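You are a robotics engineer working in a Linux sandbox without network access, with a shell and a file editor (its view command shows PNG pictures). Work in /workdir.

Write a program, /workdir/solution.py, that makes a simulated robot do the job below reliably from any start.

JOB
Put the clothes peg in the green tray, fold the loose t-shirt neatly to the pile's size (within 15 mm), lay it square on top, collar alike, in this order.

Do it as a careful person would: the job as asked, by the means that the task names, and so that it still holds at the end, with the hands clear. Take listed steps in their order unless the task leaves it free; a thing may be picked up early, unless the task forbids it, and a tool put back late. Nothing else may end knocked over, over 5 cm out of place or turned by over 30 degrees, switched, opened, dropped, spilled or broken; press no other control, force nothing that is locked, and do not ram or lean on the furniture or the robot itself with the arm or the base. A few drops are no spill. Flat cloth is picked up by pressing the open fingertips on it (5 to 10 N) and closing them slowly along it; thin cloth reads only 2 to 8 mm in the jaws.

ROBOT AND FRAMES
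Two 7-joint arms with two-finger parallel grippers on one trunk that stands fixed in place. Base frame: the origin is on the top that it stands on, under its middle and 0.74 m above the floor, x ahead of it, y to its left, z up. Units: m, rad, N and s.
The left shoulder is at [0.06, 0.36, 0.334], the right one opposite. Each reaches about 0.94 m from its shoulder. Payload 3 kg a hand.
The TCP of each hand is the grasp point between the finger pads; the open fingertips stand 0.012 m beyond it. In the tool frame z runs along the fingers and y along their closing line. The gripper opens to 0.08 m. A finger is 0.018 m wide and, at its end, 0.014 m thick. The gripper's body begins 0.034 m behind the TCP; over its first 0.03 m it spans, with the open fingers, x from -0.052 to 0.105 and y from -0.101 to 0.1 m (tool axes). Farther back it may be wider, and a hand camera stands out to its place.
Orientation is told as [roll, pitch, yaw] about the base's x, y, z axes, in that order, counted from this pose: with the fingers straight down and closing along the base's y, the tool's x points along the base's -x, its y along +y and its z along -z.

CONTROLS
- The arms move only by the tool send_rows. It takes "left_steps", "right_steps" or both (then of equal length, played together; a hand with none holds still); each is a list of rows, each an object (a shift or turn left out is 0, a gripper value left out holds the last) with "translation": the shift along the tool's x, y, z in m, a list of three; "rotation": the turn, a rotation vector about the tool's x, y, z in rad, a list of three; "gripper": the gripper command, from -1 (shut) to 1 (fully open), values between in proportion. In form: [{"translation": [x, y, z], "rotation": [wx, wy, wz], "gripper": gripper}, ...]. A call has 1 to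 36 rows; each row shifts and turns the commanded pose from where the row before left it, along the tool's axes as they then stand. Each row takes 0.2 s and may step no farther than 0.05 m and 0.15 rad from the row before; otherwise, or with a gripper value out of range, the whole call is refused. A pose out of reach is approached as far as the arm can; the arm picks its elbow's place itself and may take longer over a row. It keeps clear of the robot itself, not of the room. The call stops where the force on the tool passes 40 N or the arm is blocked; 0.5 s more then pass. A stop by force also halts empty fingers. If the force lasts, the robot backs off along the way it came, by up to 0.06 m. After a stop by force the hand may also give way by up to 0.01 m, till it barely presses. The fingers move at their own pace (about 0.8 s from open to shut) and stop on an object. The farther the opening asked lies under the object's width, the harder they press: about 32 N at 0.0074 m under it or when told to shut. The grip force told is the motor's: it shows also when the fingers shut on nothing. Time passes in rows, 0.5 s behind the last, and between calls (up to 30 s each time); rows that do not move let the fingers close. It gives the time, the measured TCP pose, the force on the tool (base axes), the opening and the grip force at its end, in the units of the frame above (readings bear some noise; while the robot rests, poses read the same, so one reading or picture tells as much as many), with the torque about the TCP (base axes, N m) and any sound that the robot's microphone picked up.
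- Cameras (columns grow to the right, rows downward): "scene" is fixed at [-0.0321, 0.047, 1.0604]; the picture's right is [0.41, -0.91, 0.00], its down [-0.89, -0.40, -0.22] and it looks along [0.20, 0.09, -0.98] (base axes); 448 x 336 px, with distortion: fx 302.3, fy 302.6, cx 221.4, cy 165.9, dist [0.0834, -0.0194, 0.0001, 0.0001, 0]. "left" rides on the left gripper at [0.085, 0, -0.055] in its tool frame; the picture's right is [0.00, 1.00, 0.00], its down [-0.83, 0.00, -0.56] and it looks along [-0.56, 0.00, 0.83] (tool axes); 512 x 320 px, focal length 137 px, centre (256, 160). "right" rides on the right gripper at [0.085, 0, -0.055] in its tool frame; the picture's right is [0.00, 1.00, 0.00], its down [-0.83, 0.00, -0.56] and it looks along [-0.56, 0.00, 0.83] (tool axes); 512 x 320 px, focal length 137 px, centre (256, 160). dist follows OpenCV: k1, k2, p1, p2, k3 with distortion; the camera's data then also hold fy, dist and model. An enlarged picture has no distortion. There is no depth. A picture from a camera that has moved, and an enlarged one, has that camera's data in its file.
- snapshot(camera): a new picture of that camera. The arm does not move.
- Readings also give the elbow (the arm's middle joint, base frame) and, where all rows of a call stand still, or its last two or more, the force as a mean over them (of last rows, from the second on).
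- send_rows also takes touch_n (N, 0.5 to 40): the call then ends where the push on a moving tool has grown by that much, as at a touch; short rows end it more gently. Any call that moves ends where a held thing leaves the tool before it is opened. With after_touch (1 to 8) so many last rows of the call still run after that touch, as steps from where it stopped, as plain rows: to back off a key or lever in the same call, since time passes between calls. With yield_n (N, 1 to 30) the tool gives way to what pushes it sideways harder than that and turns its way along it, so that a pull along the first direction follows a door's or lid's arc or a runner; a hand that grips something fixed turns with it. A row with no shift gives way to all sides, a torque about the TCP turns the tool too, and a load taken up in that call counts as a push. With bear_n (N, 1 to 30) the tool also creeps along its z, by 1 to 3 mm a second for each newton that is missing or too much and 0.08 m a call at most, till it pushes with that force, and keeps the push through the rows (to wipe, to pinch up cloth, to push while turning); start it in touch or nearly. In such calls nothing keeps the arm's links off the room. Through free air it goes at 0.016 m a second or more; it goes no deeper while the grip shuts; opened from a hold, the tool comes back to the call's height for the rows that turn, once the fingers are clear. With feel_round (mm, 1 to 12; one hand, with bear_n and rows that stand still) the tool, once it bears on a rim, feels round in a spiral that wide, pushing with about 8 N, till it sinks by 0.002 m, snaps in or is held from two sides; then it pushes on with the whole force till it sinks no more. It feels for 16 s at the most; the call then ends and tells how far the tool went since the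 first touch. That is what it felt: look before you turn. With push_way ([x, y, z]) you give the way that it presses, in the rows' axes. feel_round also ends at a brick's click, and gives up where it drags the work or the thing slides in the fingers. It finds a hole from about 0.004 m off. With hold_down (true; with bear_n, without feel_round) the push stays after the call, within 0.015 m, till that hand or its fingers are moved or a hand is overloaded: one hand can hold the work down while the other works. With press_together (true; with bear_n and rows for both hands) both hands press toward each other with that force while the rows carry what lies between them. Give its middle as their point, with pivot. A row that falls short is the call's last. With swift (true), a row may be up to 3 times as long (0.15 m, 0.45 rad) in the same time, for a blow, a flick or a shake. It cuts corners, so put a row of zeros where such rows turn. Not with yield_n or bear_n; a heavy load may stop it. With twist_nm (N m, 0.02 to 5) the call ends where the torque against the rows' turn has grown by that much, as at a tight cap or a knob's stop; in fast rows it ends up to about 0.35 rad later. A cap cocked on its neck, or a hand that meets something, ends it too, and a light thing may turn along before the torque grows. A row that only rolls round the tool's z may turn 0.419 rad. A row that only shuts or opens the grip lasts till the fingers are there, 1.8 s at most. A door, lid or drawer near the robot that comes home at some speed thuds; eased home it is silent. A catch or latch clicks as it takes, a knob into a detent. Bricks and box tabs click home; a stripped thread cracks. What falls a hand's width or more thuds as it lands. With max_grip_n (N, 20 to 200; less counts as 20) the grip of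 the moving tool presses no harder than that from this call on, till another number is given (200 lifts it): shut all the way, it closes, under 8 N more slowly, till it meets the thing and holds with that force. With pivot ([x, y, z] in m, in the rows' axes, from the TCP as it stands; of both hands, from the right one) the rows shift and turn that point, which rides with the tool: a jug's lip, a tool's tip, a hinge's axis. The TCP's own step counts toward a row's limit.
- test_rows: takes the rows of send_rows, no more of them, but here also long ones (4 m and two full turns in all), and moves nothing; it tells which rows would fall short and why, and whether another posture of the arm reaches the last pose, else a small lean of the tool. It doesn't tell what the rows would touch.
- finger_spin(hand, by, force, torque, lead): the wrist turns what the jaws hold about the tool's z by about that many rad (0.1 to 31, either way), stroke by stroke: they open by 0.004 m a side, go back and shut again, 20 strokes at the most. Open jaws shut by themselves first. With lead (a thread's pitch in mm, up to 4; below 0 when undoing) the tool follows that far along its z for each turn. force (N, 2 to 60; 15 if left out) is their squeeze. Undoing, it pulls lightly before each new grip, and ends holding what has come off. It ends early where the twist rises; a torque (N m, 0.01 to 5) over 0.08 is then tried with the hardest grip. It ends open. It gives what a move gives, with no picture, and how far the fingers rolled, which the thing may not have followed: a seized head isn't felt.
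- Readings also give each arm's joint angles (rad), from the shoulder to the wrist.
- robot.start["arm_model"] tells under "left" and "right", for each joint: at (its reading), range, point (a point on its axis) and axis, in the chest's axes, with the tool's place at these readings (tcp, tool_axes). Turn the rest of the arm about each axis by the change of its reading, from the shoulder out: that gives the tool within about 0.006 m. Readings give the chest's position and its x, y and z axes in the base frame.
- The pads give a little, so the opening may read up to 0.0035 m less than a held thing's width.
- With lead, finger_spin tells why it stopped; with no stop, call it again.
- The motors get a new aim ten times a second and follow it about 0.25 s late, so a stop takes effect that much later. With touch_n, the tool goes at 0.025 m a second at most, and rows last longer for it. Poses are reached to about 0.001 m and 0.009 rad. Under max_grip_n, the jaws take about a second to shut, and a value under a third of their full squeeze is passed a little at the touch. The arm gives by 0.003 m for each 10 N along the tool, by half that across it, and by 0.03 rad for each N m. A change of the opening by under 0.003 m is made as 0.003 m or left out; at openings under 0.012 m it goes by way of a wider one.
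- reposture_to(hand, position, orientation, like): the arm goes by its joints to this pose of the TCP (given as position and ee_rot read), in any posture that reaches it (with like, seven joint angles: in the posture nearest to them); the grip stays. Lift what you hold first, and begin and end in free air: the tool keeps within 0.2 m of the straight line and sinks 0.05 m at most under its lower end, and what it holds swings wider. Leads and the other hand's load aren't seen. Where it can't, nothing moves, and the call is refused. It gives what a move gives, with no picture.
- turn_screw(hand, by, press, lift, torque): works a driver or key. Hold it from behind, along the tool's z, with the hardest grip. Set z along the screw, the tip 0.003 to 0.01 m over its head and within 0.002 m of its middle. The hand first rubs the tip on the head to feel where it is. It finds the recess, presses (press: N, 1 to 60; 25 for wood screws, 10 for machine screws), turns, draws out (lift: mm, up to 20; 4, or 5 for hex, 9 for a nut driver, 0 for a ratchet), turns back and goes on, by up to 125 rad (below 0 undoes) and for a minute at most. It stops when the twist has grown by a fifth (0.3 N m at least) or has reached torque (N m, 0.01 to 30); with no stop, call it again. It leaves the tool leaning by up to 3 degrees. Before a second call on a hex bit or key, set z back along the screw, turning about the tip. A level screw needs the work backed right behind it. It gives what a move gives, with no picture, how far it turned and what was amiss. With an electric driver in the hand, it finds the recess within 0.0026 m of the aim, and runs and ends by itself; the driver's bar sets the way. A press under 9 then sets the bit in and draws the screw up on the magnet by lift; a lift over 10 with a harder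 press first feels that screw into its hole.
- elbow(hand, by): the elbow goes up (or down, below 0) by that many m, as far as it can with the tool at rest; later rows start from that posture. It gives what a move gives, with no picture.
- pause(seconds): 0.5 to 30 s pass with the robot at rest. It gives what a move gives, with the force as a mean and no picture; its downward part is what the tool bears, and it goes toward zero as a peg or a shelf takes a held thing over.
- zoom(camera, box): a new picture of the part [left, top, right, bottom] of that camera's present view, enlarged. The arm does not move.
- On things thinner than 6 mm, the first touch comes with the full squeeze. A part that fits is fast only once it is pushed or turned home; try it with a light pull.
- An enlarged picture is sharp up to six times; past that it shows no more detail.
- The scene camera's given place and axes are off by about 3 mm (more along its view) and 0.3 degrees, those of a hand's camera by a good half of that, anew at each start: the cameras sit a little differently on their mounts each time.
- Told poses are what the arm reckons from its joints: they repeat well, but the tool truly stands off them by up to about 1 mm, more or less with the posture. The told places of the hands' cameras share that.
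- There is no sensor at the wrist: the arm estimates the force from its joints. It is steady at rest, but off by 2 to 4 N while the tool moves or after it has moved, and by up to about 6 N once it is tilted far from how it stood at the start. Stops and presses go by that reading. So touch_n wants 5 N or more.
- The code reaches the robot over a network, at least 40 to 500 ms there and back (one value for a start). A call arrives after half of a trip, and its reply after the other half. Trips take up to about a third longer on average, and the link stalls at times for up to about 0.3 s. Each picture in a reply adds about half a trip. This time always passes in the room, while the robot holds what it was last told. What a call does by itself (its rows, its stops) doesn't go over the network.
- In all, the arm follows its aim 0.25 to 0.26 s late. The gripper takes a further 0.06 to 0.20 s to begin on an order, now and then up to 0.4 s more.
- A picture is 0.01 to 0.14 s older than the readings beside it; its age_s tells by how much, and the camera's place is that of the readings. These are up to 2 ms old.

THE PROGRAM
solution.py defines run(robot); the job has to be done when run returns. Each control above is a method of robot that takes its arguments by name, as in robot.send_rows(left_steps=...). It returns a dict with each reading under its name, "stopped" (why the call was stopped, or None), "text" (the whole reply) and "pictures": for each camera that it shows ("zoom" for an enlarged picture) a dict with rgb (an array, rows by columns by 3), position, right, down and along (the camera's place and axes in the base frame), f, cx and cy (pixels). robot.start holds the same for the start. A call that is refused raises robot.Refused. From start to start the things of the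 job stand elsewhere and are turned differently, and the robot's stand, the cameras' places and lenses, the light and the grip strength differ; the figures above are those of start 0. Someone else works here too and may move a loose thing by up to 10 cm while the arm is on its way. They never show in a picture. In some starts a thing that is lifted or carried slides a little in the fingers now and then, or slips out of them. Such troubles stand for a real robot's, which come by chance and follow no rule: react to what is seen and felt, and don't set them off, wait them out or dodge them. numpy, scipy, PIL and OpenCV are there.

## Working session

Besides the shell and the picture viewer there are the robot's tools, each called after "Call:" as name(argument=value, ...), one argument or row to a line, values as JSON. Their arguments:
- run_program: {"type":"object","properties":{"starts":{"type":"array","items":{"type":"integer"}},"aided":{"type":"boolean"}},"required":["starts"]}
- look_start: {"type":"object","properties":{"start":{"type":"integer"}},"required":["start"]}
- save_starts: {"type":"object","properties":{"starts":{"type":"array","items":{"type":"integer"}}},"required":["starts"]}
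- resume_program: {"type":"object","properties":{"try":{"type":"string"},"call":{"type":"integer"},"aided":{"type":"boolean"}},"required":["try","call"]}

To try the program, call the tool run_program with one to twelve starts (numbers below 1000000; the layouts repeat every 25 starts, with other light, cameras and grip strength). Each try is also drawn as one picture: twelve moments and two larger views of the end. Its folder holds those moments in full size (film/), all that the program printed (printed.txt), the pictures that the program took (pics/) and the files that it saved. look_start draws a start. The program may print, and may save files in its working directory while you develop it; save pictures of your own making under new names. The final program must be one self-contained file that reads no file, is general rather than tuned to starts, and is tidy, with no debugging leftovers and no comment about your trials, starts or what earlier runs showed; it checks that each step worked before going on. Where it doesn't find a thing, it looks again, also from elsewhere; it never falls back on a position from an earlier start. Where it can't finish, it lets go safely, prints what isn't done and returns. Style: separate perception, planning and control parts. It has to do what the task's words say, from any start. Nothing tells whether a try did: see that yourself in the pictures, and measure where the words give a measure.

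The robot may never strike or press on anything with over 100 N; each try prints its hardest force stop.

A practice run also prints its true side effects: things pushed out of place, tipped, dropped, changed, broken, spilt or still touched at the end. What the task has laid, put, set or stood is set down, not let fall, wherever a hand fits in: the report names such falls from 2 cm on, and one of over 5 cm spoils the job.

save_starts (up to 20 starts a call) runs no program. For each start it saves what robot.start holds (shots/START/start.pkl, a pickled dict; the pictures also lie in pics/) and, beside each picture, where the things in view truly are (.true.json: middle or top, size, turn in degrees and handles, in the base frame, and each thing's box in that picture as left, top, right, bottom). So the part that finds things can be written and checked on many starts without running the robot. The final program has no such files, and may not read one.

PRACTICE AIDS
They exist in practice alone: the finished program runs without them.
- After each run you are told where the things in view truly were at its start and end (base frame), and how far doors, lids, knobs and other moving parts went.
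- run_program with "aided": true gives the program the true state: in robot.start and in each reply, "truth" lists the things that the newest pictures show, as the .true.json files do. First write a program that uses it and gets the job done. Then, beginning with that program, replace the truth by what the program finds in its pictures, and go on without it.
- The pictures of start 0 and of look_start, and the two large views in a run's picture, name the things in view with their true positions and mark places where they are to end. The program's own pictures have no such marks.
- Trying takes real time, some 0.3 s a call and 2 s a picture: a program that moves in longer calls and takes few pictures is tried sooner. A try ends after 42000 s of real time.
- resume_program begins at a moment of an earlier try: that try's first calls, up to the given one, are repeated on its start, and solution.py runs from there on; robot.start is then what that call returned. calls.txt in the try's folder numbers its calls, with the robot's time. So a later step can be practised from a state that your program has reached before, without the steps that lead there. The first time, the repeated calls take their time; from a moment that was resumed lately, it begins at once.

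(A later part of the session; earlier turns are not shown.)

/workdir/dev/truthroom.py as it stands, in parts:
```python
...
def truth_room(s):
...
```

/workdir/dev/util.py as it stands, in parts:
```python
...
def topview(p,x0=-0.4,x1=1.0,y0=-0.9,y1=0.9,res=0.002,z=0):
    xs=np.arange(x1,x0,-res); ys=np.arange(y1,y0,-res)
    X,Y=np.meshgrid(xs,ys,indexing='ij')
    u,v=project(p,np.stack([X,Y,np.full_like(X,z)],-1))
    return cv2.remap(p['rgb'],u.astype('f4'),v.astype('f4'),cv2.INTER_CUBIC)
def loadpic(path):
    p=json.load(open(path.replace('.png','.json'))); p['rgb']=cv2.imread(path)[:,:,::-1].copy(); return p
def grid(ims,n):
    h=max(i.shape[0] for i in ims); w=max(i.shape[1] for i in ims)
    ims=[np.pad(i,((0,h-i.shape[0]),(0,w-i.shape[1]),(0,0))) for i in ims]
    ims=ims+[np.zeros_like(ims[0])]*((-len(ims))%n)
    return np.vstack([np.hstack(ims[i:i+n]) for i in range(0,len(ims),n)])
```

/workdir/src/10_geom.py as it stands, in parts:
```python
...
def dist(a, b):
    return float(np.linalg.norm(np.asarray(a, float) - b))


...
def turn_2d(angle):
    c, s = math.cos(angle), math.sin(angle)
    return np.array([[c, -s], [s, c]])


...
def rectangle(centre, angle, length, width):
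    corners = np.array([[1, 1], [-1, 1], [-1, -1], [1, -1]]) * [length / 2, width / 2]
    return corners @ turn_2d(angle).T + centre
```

```bash
cd /workdir; grep -A4 -E "^#2 " runs/008_start30/log.txt | cut -c1-260; grep -E "SEP" runs/008_start{5,55,105,155}/log.txt | awk '{printf "%.3f:%.1f ", $2,$3}'; echo; grep -E "stop=[^N]" runs/008_start5/log.txt | cut -c1-200;  grep -A1 -E "^#[3-4] " runs/008_start{5,55,105,155}/log.txt | cut -c1-150; python3 -c "
import sys; sys.path.insert(0,'dev')
from util import *
import glob
ims=[]
for s in (55,105,155):
    fs=sorted(glob.glob(f'runs/008_start{s}/pics/*zoom.png')); p=loadpic(fs[1]); im=topview(p,0.12,0.68,-0.32,0.34,0.0011,0.003)[:,:,::-1].copy()
    for x in np.arange(0.2,0.68,0.1):
        for y in np.arange(-0.3,0.34,0.1): cv2.circle(im,(int((0.34-y)/.0011),int((0.68-x)/.0011)),2,(255,0,0),-1)
    ims.append(im)
cv2.imwrite('dev/a.png',grid(ims,3))"
```

```text
#2 send_rows real 8.5s t=5.8 stop=None
    left p=[0.4966, 0.1597, 0.0207] rot=[-0.002, 0.002, 0.553] F=[-0.5, -1.5, 3.8] w=0.0347 g=0.3 J=[-0.033, 0.517, 0.368, 2.388, -0.592, 0.319, 1.408]
    right p=[0.5197, -0.2998, 0.3498] rot=[-0.002, 0.0, 0.499] F=[1.0, 1.8, -1.8] w=0.0799 g=0.1 J=[0.134, -0.265, -0.003, 2.314, -0.003, 1.091, -0.367]
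    cloth [[0.438, 0.27, 0.003], [0.402, 0.219, 0.002], [0.346, 0.267, 0.001], [0.494, 0.143, 0.001]] neck [0.378, 0.174, 0.002] open 0.22 top 0.065
#3 send_rows real 80.2s t=9.1 stop=None
0.451:19.3 0.466:27.6 0.455:1.6 0.469:1.8 0.485:2.9 0.499:4.8 0.454:1.0 0.470:2.8 0.454:0.5 0.470:2.2 
#13 send_rows real 12.6s t=39.1 stop=stopped in row 6 (left hand): the arm was blocked (upper arm on something outside); the commanded pose is now the measured one
runs/008_start5/log.txt:#3 send_rows real 71.0s t=8.9 stop=None
runs/008_start5/log.txt-    left p=[0.4964, 0.1608, 0.019] rot=[-0.007, -0.001, -1.02] F=[-1.3, -0.2, 7.2] w=0.0018 g=22.2 J=[0.009, 0.513, 0.33, 2.39
--
runs/008_start5/log.txt:#4 send_rows real 95.0s t=15.8 stop=None
runs/008_start5/log.txt-    left p=[0.4186, 0.3006, 0.2168] rot=[0.007, 0.002, -1.023] F=[0.5, 0.3, 1.1] w=0.0018 g=21.4 J=[-0.202, -0.408, 0.401, 2.7
--
runs/008_start55/log.txt:#3 send_rows real 142.1s t=12.8 stop=None
runs/008_start55/log.txt-    left p=[0.4971, 0.1605, 0.0182] rot=[-0.005, -0.003, -1.024] F=[-1.2, 0.6, 7.1] w=0.0018 g=19.3 J=[0.155, 0.492, 0.211, 2
--
runs/008_start55/log.txt:#4 send_rows real 68.1s t=19.5 stop=None
runs/008_start55/log.txt-    left p=[0.4182, 0.3003, 0.2171] rot=[0.002, 0.002, -1.016] F=[-0.1, -0.2, -1.6] w=0.0018 g=19.7 J=[-0.007, -0.384, 0.188,
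--
runs/008_start105/log.txt:#3 send_rows real 22.6s t=6.0 stop=None
runs/008_start105/log.txt-    left p=[0.4976, 0.1608, 0.0179] rot=[-0.001, -0.007, -1.021] F=[-2.5, -1.1, 8.2] w=0.0349 g=0.5 J=[0.202, 0.489, 0.171, 
--
runs/008_start105/log.txt:#4 send_rows real 57.1s t=8.4 stop=None
runs/008_start105/log.txt-    left p=[0.4974, 0.1603, 0.0174] rot=[0.001, -0.002, -1.024] F=[-1.2, -4.3, 5.7] w=0.0016 g=22.2 J=[0.211, 0.489, 0.166, 
--
runs/008_start155/log.txt:#3 send_rows real 34.2s t=6.8 stop=None
runs/008_start155/log.txt-    left p=[0.4987, 0.1613, 0.0184] rot=[-0.005, 0.0, -1.019] F=[2.6, 1.4, 8.8] w=0.0346 g=0.0 J=[0.183, 0.49, 0.187, 2.403,
--
runs/008_start155/log.txt:#4 send_rows real 133.8s t=14.5 stop=None
runs/008_start155/log.txt-    left p=[0.4976, 0.16, 0.0184] rot=[0.0, -0.002, -1.019] F=[0.7, -0.4, 9.4] w=0.0019 g=14.7 J=[0.194, 0.489, 0.18, 2.407,
```

View /workdir/dev/a.png

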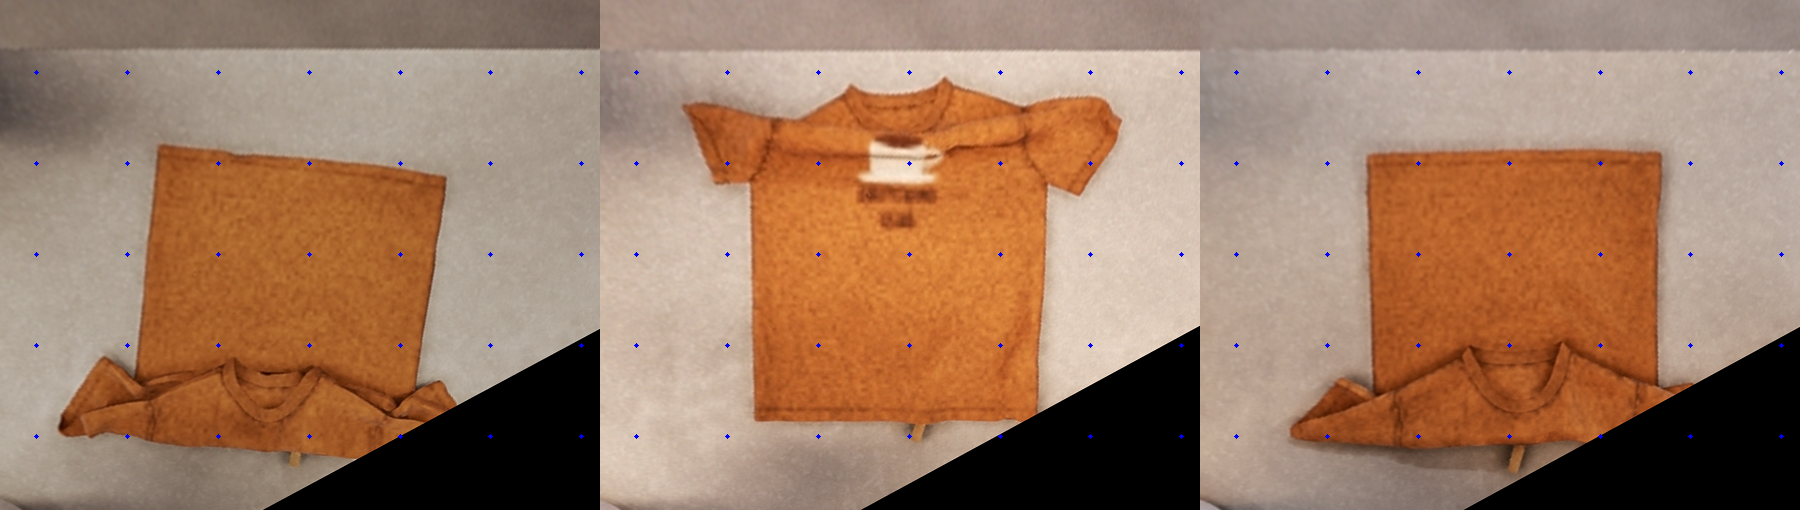

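```bash
cd /workdir; for s in 30 130; do grep -A5 -E "^#[345] " runs/008_start$s/log.txt | grep -E "^#|left p|cloth|TEXT" | cut -c1-170; done; grep -B3 -A4 -E "^#13 " runs/008_start5/log.txt | cut -c1-230
cat > dev/t5.py <<'E'
import sys; sys.path.insert(0,'dev')
from util import *; from truthroom import *
exec(open('src/10_geom.py').read())
half=np.array([[0.055,0],[0.16,-0.045],[0.25,-0.10],[0.205,-0.185],[0.16,-0.16],[0.16,-0.44]]); T=np.vstack([half,half[::-1]*[-1,1]]); T=np.c_[T[:,1]+0.22,T[:,0]]
out=np.vstack([a+(b-a)*s for a,b in zip(T,np.roll(T,-1,0)) for s in np.linspace(0,1,max(2,int(dist(a,b)/0.02)),endpoint=False)])
res=0.005; px=lambda P:np.round((np.array([1.0,0.9])-np.asarray(P))/res).astype(np.int32)[...,::-1]
ims=[]
for s in range(25):
    r=truth_room(s); m=np.zeros((280,360),np.uint8)
    cv2.fillPoly(m,[px([r['along']*a+r['back']*b for a,b in [(r['s0'],r['front_t']),(r['s1'],r['front_t']),(r['s1'],r['back_t']-0.05),(r['s0'],r['back_t']-0.05)]])],1)
    for k in ('pile','tray'): cv2.fillPoly(m,[px(rectangle(r[k]['centre'][:2],np.radians(r[k]['yaw']),*r[k]['size'][:2]))],0)
    cv2.circle(m,px([0,0]).tolist(),int(0.05/res),0,-1)
    for y in (0.36,-0.36): cv2.circle(m,px([0.06,y]).tolist(),int(0.085/res),0,-1); cv2.fillPoly(m,[px(rectangle([0.0,y],0,0.16,0.19))],0)
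    cv2.fillPoly(m,[px(rectangle([-0.2,0],0,0.4,0.06))],0)
    sd=(ndimage.distance_transform_edt(m)-ndimage.distance_transform_edt(1-m))*res
    X,Y=np.meshgrid(np.arange(0.1,0.7,0.01),np.arange(-0.5,0.5,0.01)); C=np.c_[X.ravel(),Y.ravel()]; best=[]
    for a in np.arange(-180,180,15):
        P=px(C[:,None]+out@turn_2d(np.radians(a)).T); c=sd[np.clip(P[...,1],0,279),np.clip(P[...,0],0,359)].min(1); i=c.argmax(); best.append((c[i],a,C[i]))
    print('%2d'%s,' '.join('%3d'%round(b[0]*100) for b in best))
    im=cv2.cvtColor(m*200,cv2.COLOR_GRAY2BGR)
    for sel,col in ((lambda a:abs(a)<90,(0,0,255)),(lambda a:abs(a)>90,(255,0,0))):
        c,a,p=max([b for b in best if sel(b[1])],key=lambda b:b[0]); cv2.polylines(im,[px(p+T@turn_2d(np.radians(a)).T)],True,col,1)
    cv2.putText(im,str(s),(5,20),0,0.7,(0,255,255),2); ims.append(im)
print('  ',' '.join('%3d'%(a//10) for a in np.arange(-180,180,15)))
cv2.imwrite('dev/a.png',grid([ims[i] for i in (0,3,6,12,20,8,1,23,24,4,21,5)],4))
E
python3 dev/t5.py
```

```text
#3 send_rows real 80.2s t=9.1 stop=None
    left p=[0.4976, 0.1613, 0.0184] rot=[0.002, 0.0, 0.548] F=[-0.8, -0.1, 6.1] w=0.0 g=30.5 J=[-0.024, 0.522, 0.356, 2.384, -0.597, 0.316, 1.408]
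    cloth [[0.44, 0.268, 0.001], [0.403, 0.217, 0.002], [0.346, 0.267, 0.001], [0.497, 0.14, 0.006]] neck [0.379, 0.172, 0.003] open 0.23 top 0.063
#4 send_rows real 29.5s t=15.8 stop=None
    left p=[0.4188, 0.3008, 0.2155] rot=[-0.003, 0.0, 0.553] F=[-0.4, -2.2, 0.8] w=0.0 g=30.8 J=[-0.246, -0.408, 0.447, 2.796, 0.264, 0.733, 0.524]
    cloth [[0.44, 0.268, 0.002], [0.403, 0.217, 0.002], [0.346, 0.267, 0.001], [0.496, 0.136, 0.007]] neck [0.379, 0.173, 0.003] open 0.22 top 0.063
#5 send_rows real 3.1s t=19.1 stop=None
    left p=[0.4191, 0.3, 0.2158] rot=[-0.002, -0.002, 0.555] F=[-0.4, -2.0, 0.9] w=0.0 g=31.2 J=[-0.248, -0.41, 0.449, 2.794, 0.262, 0.733, 0.529]
    cloth [[0.44, 0.268, 0.002], [0.403, 0.217, 0.002], [0.346, 0.267, 0.001], [0.496, 0.136, 0.007]] neck [0.379, 0.173, 0.003] open 0.22 top 0.063
#6 zoom real 0.7s t=None stop=None
#7 snapshot real 0.8s t=None stop=None
#3 send_rows real 23.1s t=6.9 stop=None
    left p=[0.498, 0.1609, 0.0183] rot=[0.005, 0.004, 0.553] F=[-5.2, -0.8, 12.2] w=0.0352 g=1.2 J=[-0.086, 0.538, 0.41, 2.374, -0.658, 0.342, 1.456]
    cloth [[0.438, 0.27, 0.002], [0.402, 0.219, 0.002], [0.346, 0.267, 0.001], [0.494, 0.143, 0.001]] neck [0.378, 0.174, 0.002] open 0.22 top 0.065
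#4 send_rows real 132.9s t=13.7 stop=None
    left p=[0.4978, 0.1622, 0.0182] rot=[-0.002, -0.003, 0.548] F=[-3.1, 1.3, 10.3] w=0.0 g=4.9 J=[-0.079, 0.534, 0.4, 2.379, -0.67, 0.326, 1.461]
    cloth [[0.44, 0.269, 0.002], [0.403, 0.218, 0.002], [0.346, 0.267, 0.001], [0.494, 0.146, 0.005]] neck [0.379, 0.173, 0.003] open 0.22 top 0.063
#5 send_rows real 24.2s t=20.7 stop=None
    left p=[0.4193, 0.3007, 0.2149] rot=[-0.005, 0.002, 0.548] F=[-0.2, -1.2, 0.4] w=0.0 g=5.1 J=[-0.332, -0.422, 0.538, 2.791, 0.325, 0.744, 0.473]
    cloth [[0.439, 0.269, 0.002], [0.403, 0.218, 0.002], [0.346, 0.267, 0.001], [0.496, 0.14, 0.008]] neck [0.379, 0.173, 0.003] open 0.22 top 0.063
#6 send_rows real 2.3s t=23.5 stop=None
SEP 0.46630000000000005 27.65
   wall right 0.088 pred [ 0.31  0.51 -0.01  2.31  0.02  0.32  0.29]
   wall left -0.018 pred [-0.49  0.63  0.62  2.29 -0.85  0.47  0.82]
#13 send_rows real 12.6s t=39.1 stop=stopped in row 6 (left hand): the arm was blocked (upper arm on something outside); the commanded pose is now the measured one
    left p=[0.1614, 0.2412, 0.4117] rot=[0.803, 0.601, 0.251] F=[1.8, -22.4, 1.5] w=0.0022 g=22.3 J=[-0.115, -0.904, 0.768, 2.487, 0.061, 2.253, 0.162]
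    right p=[0.1619, -0.2005, 0.4123] rot=[-0.822, 0.479, -0.218] F=[-1.9, 21.3, -1.3] w=0.0037 g=24.4 J=[0.611, -0.564, 0.309, 2.417, 0.049, 2.185, 0.81]
    TEXT the left upper arm leant on something, up to 16 N | stops so far: 1 | stopped in row 6 (left hand): the arm was blocked (upper arm on something outside); the commanded pose is now the measured one
    cloth [[0.167, 0.115, 0.109], [0.153, -0.143, 0.087], [0.191, -0.238, 0.337], [0.158, 0.24, 0.389]] neck [0.201, -0.049, 0.369] open 0.19 top 0.418
 0  -2  -1  -1  -1  -2  -2  -2   2   2  -1  -1   0  -2  -1  -1   1   0   0   0  -1   0   0  -1  -1
 1   2   3   4   2   2   3   3   2   4   3   4   3   2   2   2   6   5   4   1   0   2   4   4   3
 2  -1  -1   2   1  -1   0  -1   2   3   2  -1  -1   0   1   1   0   1   0   1   1   1   2   0  -1
 3  -1  -1   2  -1  -1  -2  -1   1   2   1  -1  -1   0  -2   0  -1   1   0   1   1   0  -1  -1  -1
 4   2   4   4   6   4   3   3   2   5   6   5   3   2   3   4   6   5   4   5   5   5   5   4   3
 5   6   5   4   4   5   8   7   6   6   6   7   7   6   6   6   6   6   6   7   8   6   5   4   5
 6  -2   0   2   0  -2  -2  -1   0   1  -1   0  -1   0  -2  -1  -1   0  -1  -1  -1  -1   0   0  -1
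 7   0   1   2   2   3   2   2   2   3   3   3   1   0   1   3   3   4   1   2   1   2   3   1   1
 8   0   0   2   2   2   2   1   2   3   3   2   1   0   1   2   2   3   0   2   1   1   1   1   1
 9   0  -1   2   2   2   1   0   2   3   3   2   0   0   1   3   2   2   0   1   1   1   2   2   1
10   0   0   2   2   2   1   1   2   3   3   2   1   0   1   2   2   2   0   2   1   1   1   0   1
11  -1  -1   2   2  -1  -1  -1   2   3   2  -1  -1   0   1   2   1   1   0   1   1   1   2   0   0
12  -2  -2   0   0  -2  -2  -1   2   3   2   0  -1  -1  -1  -1  -2   0   0   0  -1   0   0   0  -1
13   0   0   2   2   3   2   3   2   3   3   2   1   0   1   3   4   3   0   2   1   2   3   2   1
14   0   0   2   2   3   2   1   2   3   3   2   1   0   1   3   3   4   0   2   1   2   3   1   1
15   2   3   4   5   4   3   3   2   4   4   5   3   2   3   2   5   5   4   3   3   3   5   5   3
16   0   0   2   2   3   2   1   2   3   3   2   1   0   1   3   4   2   0   1   1   1   3   1   1
17  -1  -1   2   2   1  -1  -1   2   3   3   0  -1   0   1   2   1   2   0   1   1   1   1   1   0
18   0  -1   2   2   2   1   0   2   3   3   1   0   0   1   3   3   1   0   1   1   1   3   1   0
19   0   0   2   2   3   2   1   2   3   3   2   1   0   1   3   3   3   0   2   1   1   2   1   1
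20  -2  -1   1  -1  -2  -2  -1   2   2   0   0  -2  -1   0   0  -1   1   0   0   0   0   0  -1  -1
21   3   4   5   6   4   3   3   2   6   7   5   3   2   4   5   6   5   4   5   5   5   5   4   3
22   0   0   2   2   2   1   1   2   3   3   2   1   0   1   2   2   2   0   1   1   1   1   1   1
23   1   2   1   1  -1   1   3   2   3  -1  -1  -1   1   1   1   3   2   2   1  -1  -1   0   3   2
24  -1  -1  -1  -1  -1  -1   0   1   2   1  -1  -1   0  -1  -1   1   1   1   0  -1  -2   1   2   0
   -18 -17 -15 -14 -12 -11  -9  -8  -6  -5  -3  -2   0   1   3   4   6   7   9  10  12  13  15  16
```

View /workdir/dev/a.png

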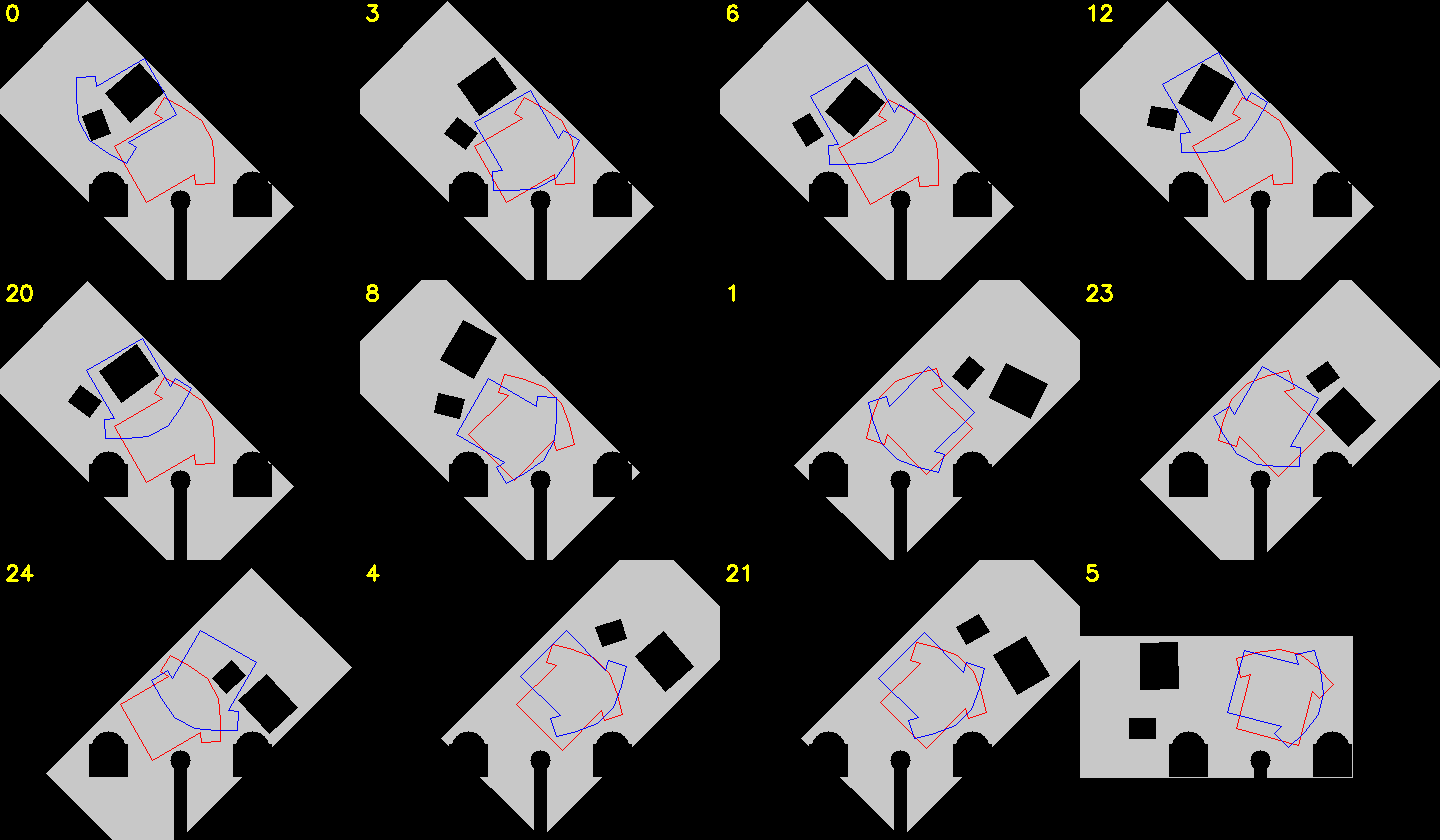

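```bash
cd /workdir; ls; ls src dev runs; wc -l src/* dev/*.py solution.py; cat src/10_geom.py
```

```text
dev
pics
runs
shots
solution.py
src
start0
dev:
__pycache__
a.png
base.py
kin.py
m0.png
m18.png
m9.png
mini.py
mont.py
t1.py
t2.py
t3.py
t4.py
t5.py
truthroom.py
util.py

runs:
002_start1
004_start0
005_start1
005_start21
005_start4
005_start5
006_start5
007_start105
007_start130
007_start155
007_start180
007_start30
007_start5
007_start55
007_start80
008_start105
008_start130
008_start155
008_start180
008_start30
008_start5
008_start55
008_start80

src:
10_geom.py
40_arm.py
   82 src/10_geom.py
  135 src/40_arm.py
   81 dev/base.py
   19 dev/kin.py
   61 dev/mini.py
   16 dev/mont.py
   19 dev/t1.py
    8 dev/t2.py
   14 dev/t3.py
   21 dev/t4.py
   25 dev/t5.py
   19 dev/truthroom.py
   23 dev/util.py
  314 solution.py
  837 total
import itertools
import math

import cv2
import numpy as np
from scipy import ndimage, optimize
from scipy.spatial.transform import Rotation

cv2.setNumThreads(1)

HANDS = ("left", "right")
OTHER = {"left": "right", "right": "left"}
SHOULDER = {"left": np.array([0.06, 0.36, 0.334]), "right": np.array([0.06, -0.36, 0.334])}
FINGERS_DOWN = np.diag([-1.0, 1.0, -1.0])
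CAMERA_IN_TOOL = np.array([0.085, 0.0, -0.055])
FULL_OPENING = 0.08


class Trouble(Exception):
    """A step did not work out; the message says which."""


# ---------------------------------------------------------------- geometry

def unit(v):
    v = np.asarray(v, float)
    return v / max(np.linalg.norm(v), 1e-9)


def heading(v):
    return math.atan2(v[1], v[0])


def direction(angle):
    return np.array([math.cos(angle), math.sin(angle)])


def left_of(v):
    return np.array([-v[1], v[0]])


def wrap(angle, period=2 * math.pi):
    return (angle + period / 2) % period - period / 2


def dist(a, b):
    return float(np.linalg.norm(np.asarray(a, float) - b))


def at_height(xy, z):
    return np.array([xy[0], xy[1], z], float)


def turn_2d(angle):
    c, s = math.cos(angle), math.sin(angle)
    return np.array([[c, -s], [s, c]])


def turn_about(axis, angle):
    x, y, z = axis
    c, s = math.cos(angle), math.sin(angle)
    k = 1 - c
    return np.array([[c + x * x * k, x * y * k - z * s, x * z * k + y * s],
                     [x * y * k + z * s, c + y * y * k, y * z * k - x * s],
                     [x * z * k - y * s, y * z * k + x * s, c + z * z * k]])


def rotvec(matrix):
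    v = np.array([matrix[2, 1] - matrix[1, 2], matrix[0, 2] - matrix[2, 0], matrix[1, 0] - matrix[0, 1]]) / 2
    sine, cosine = math.sqrt(v @ v), (np.trace(matrix) - 1) / 2
    if cosine < -0.99:
        return Rotation.from_matrix(matrix).as_rotvec()
    return v if sine < 1e-9 else v * math.atan2(sine, cosine) / sine


def tool_axes(rpy):
    return Rotation.from_euler("xyz", rpy).as_matrix() @ FINGERS_DOWN


def rectangle(centre, angle, length, width):
    corners = np.array([[1, 1], [-1, 1], [-1, -1], [1, -1]]) * [length / 2, width / 2]
    return corners @ turn_2d(angle).T + centre
```

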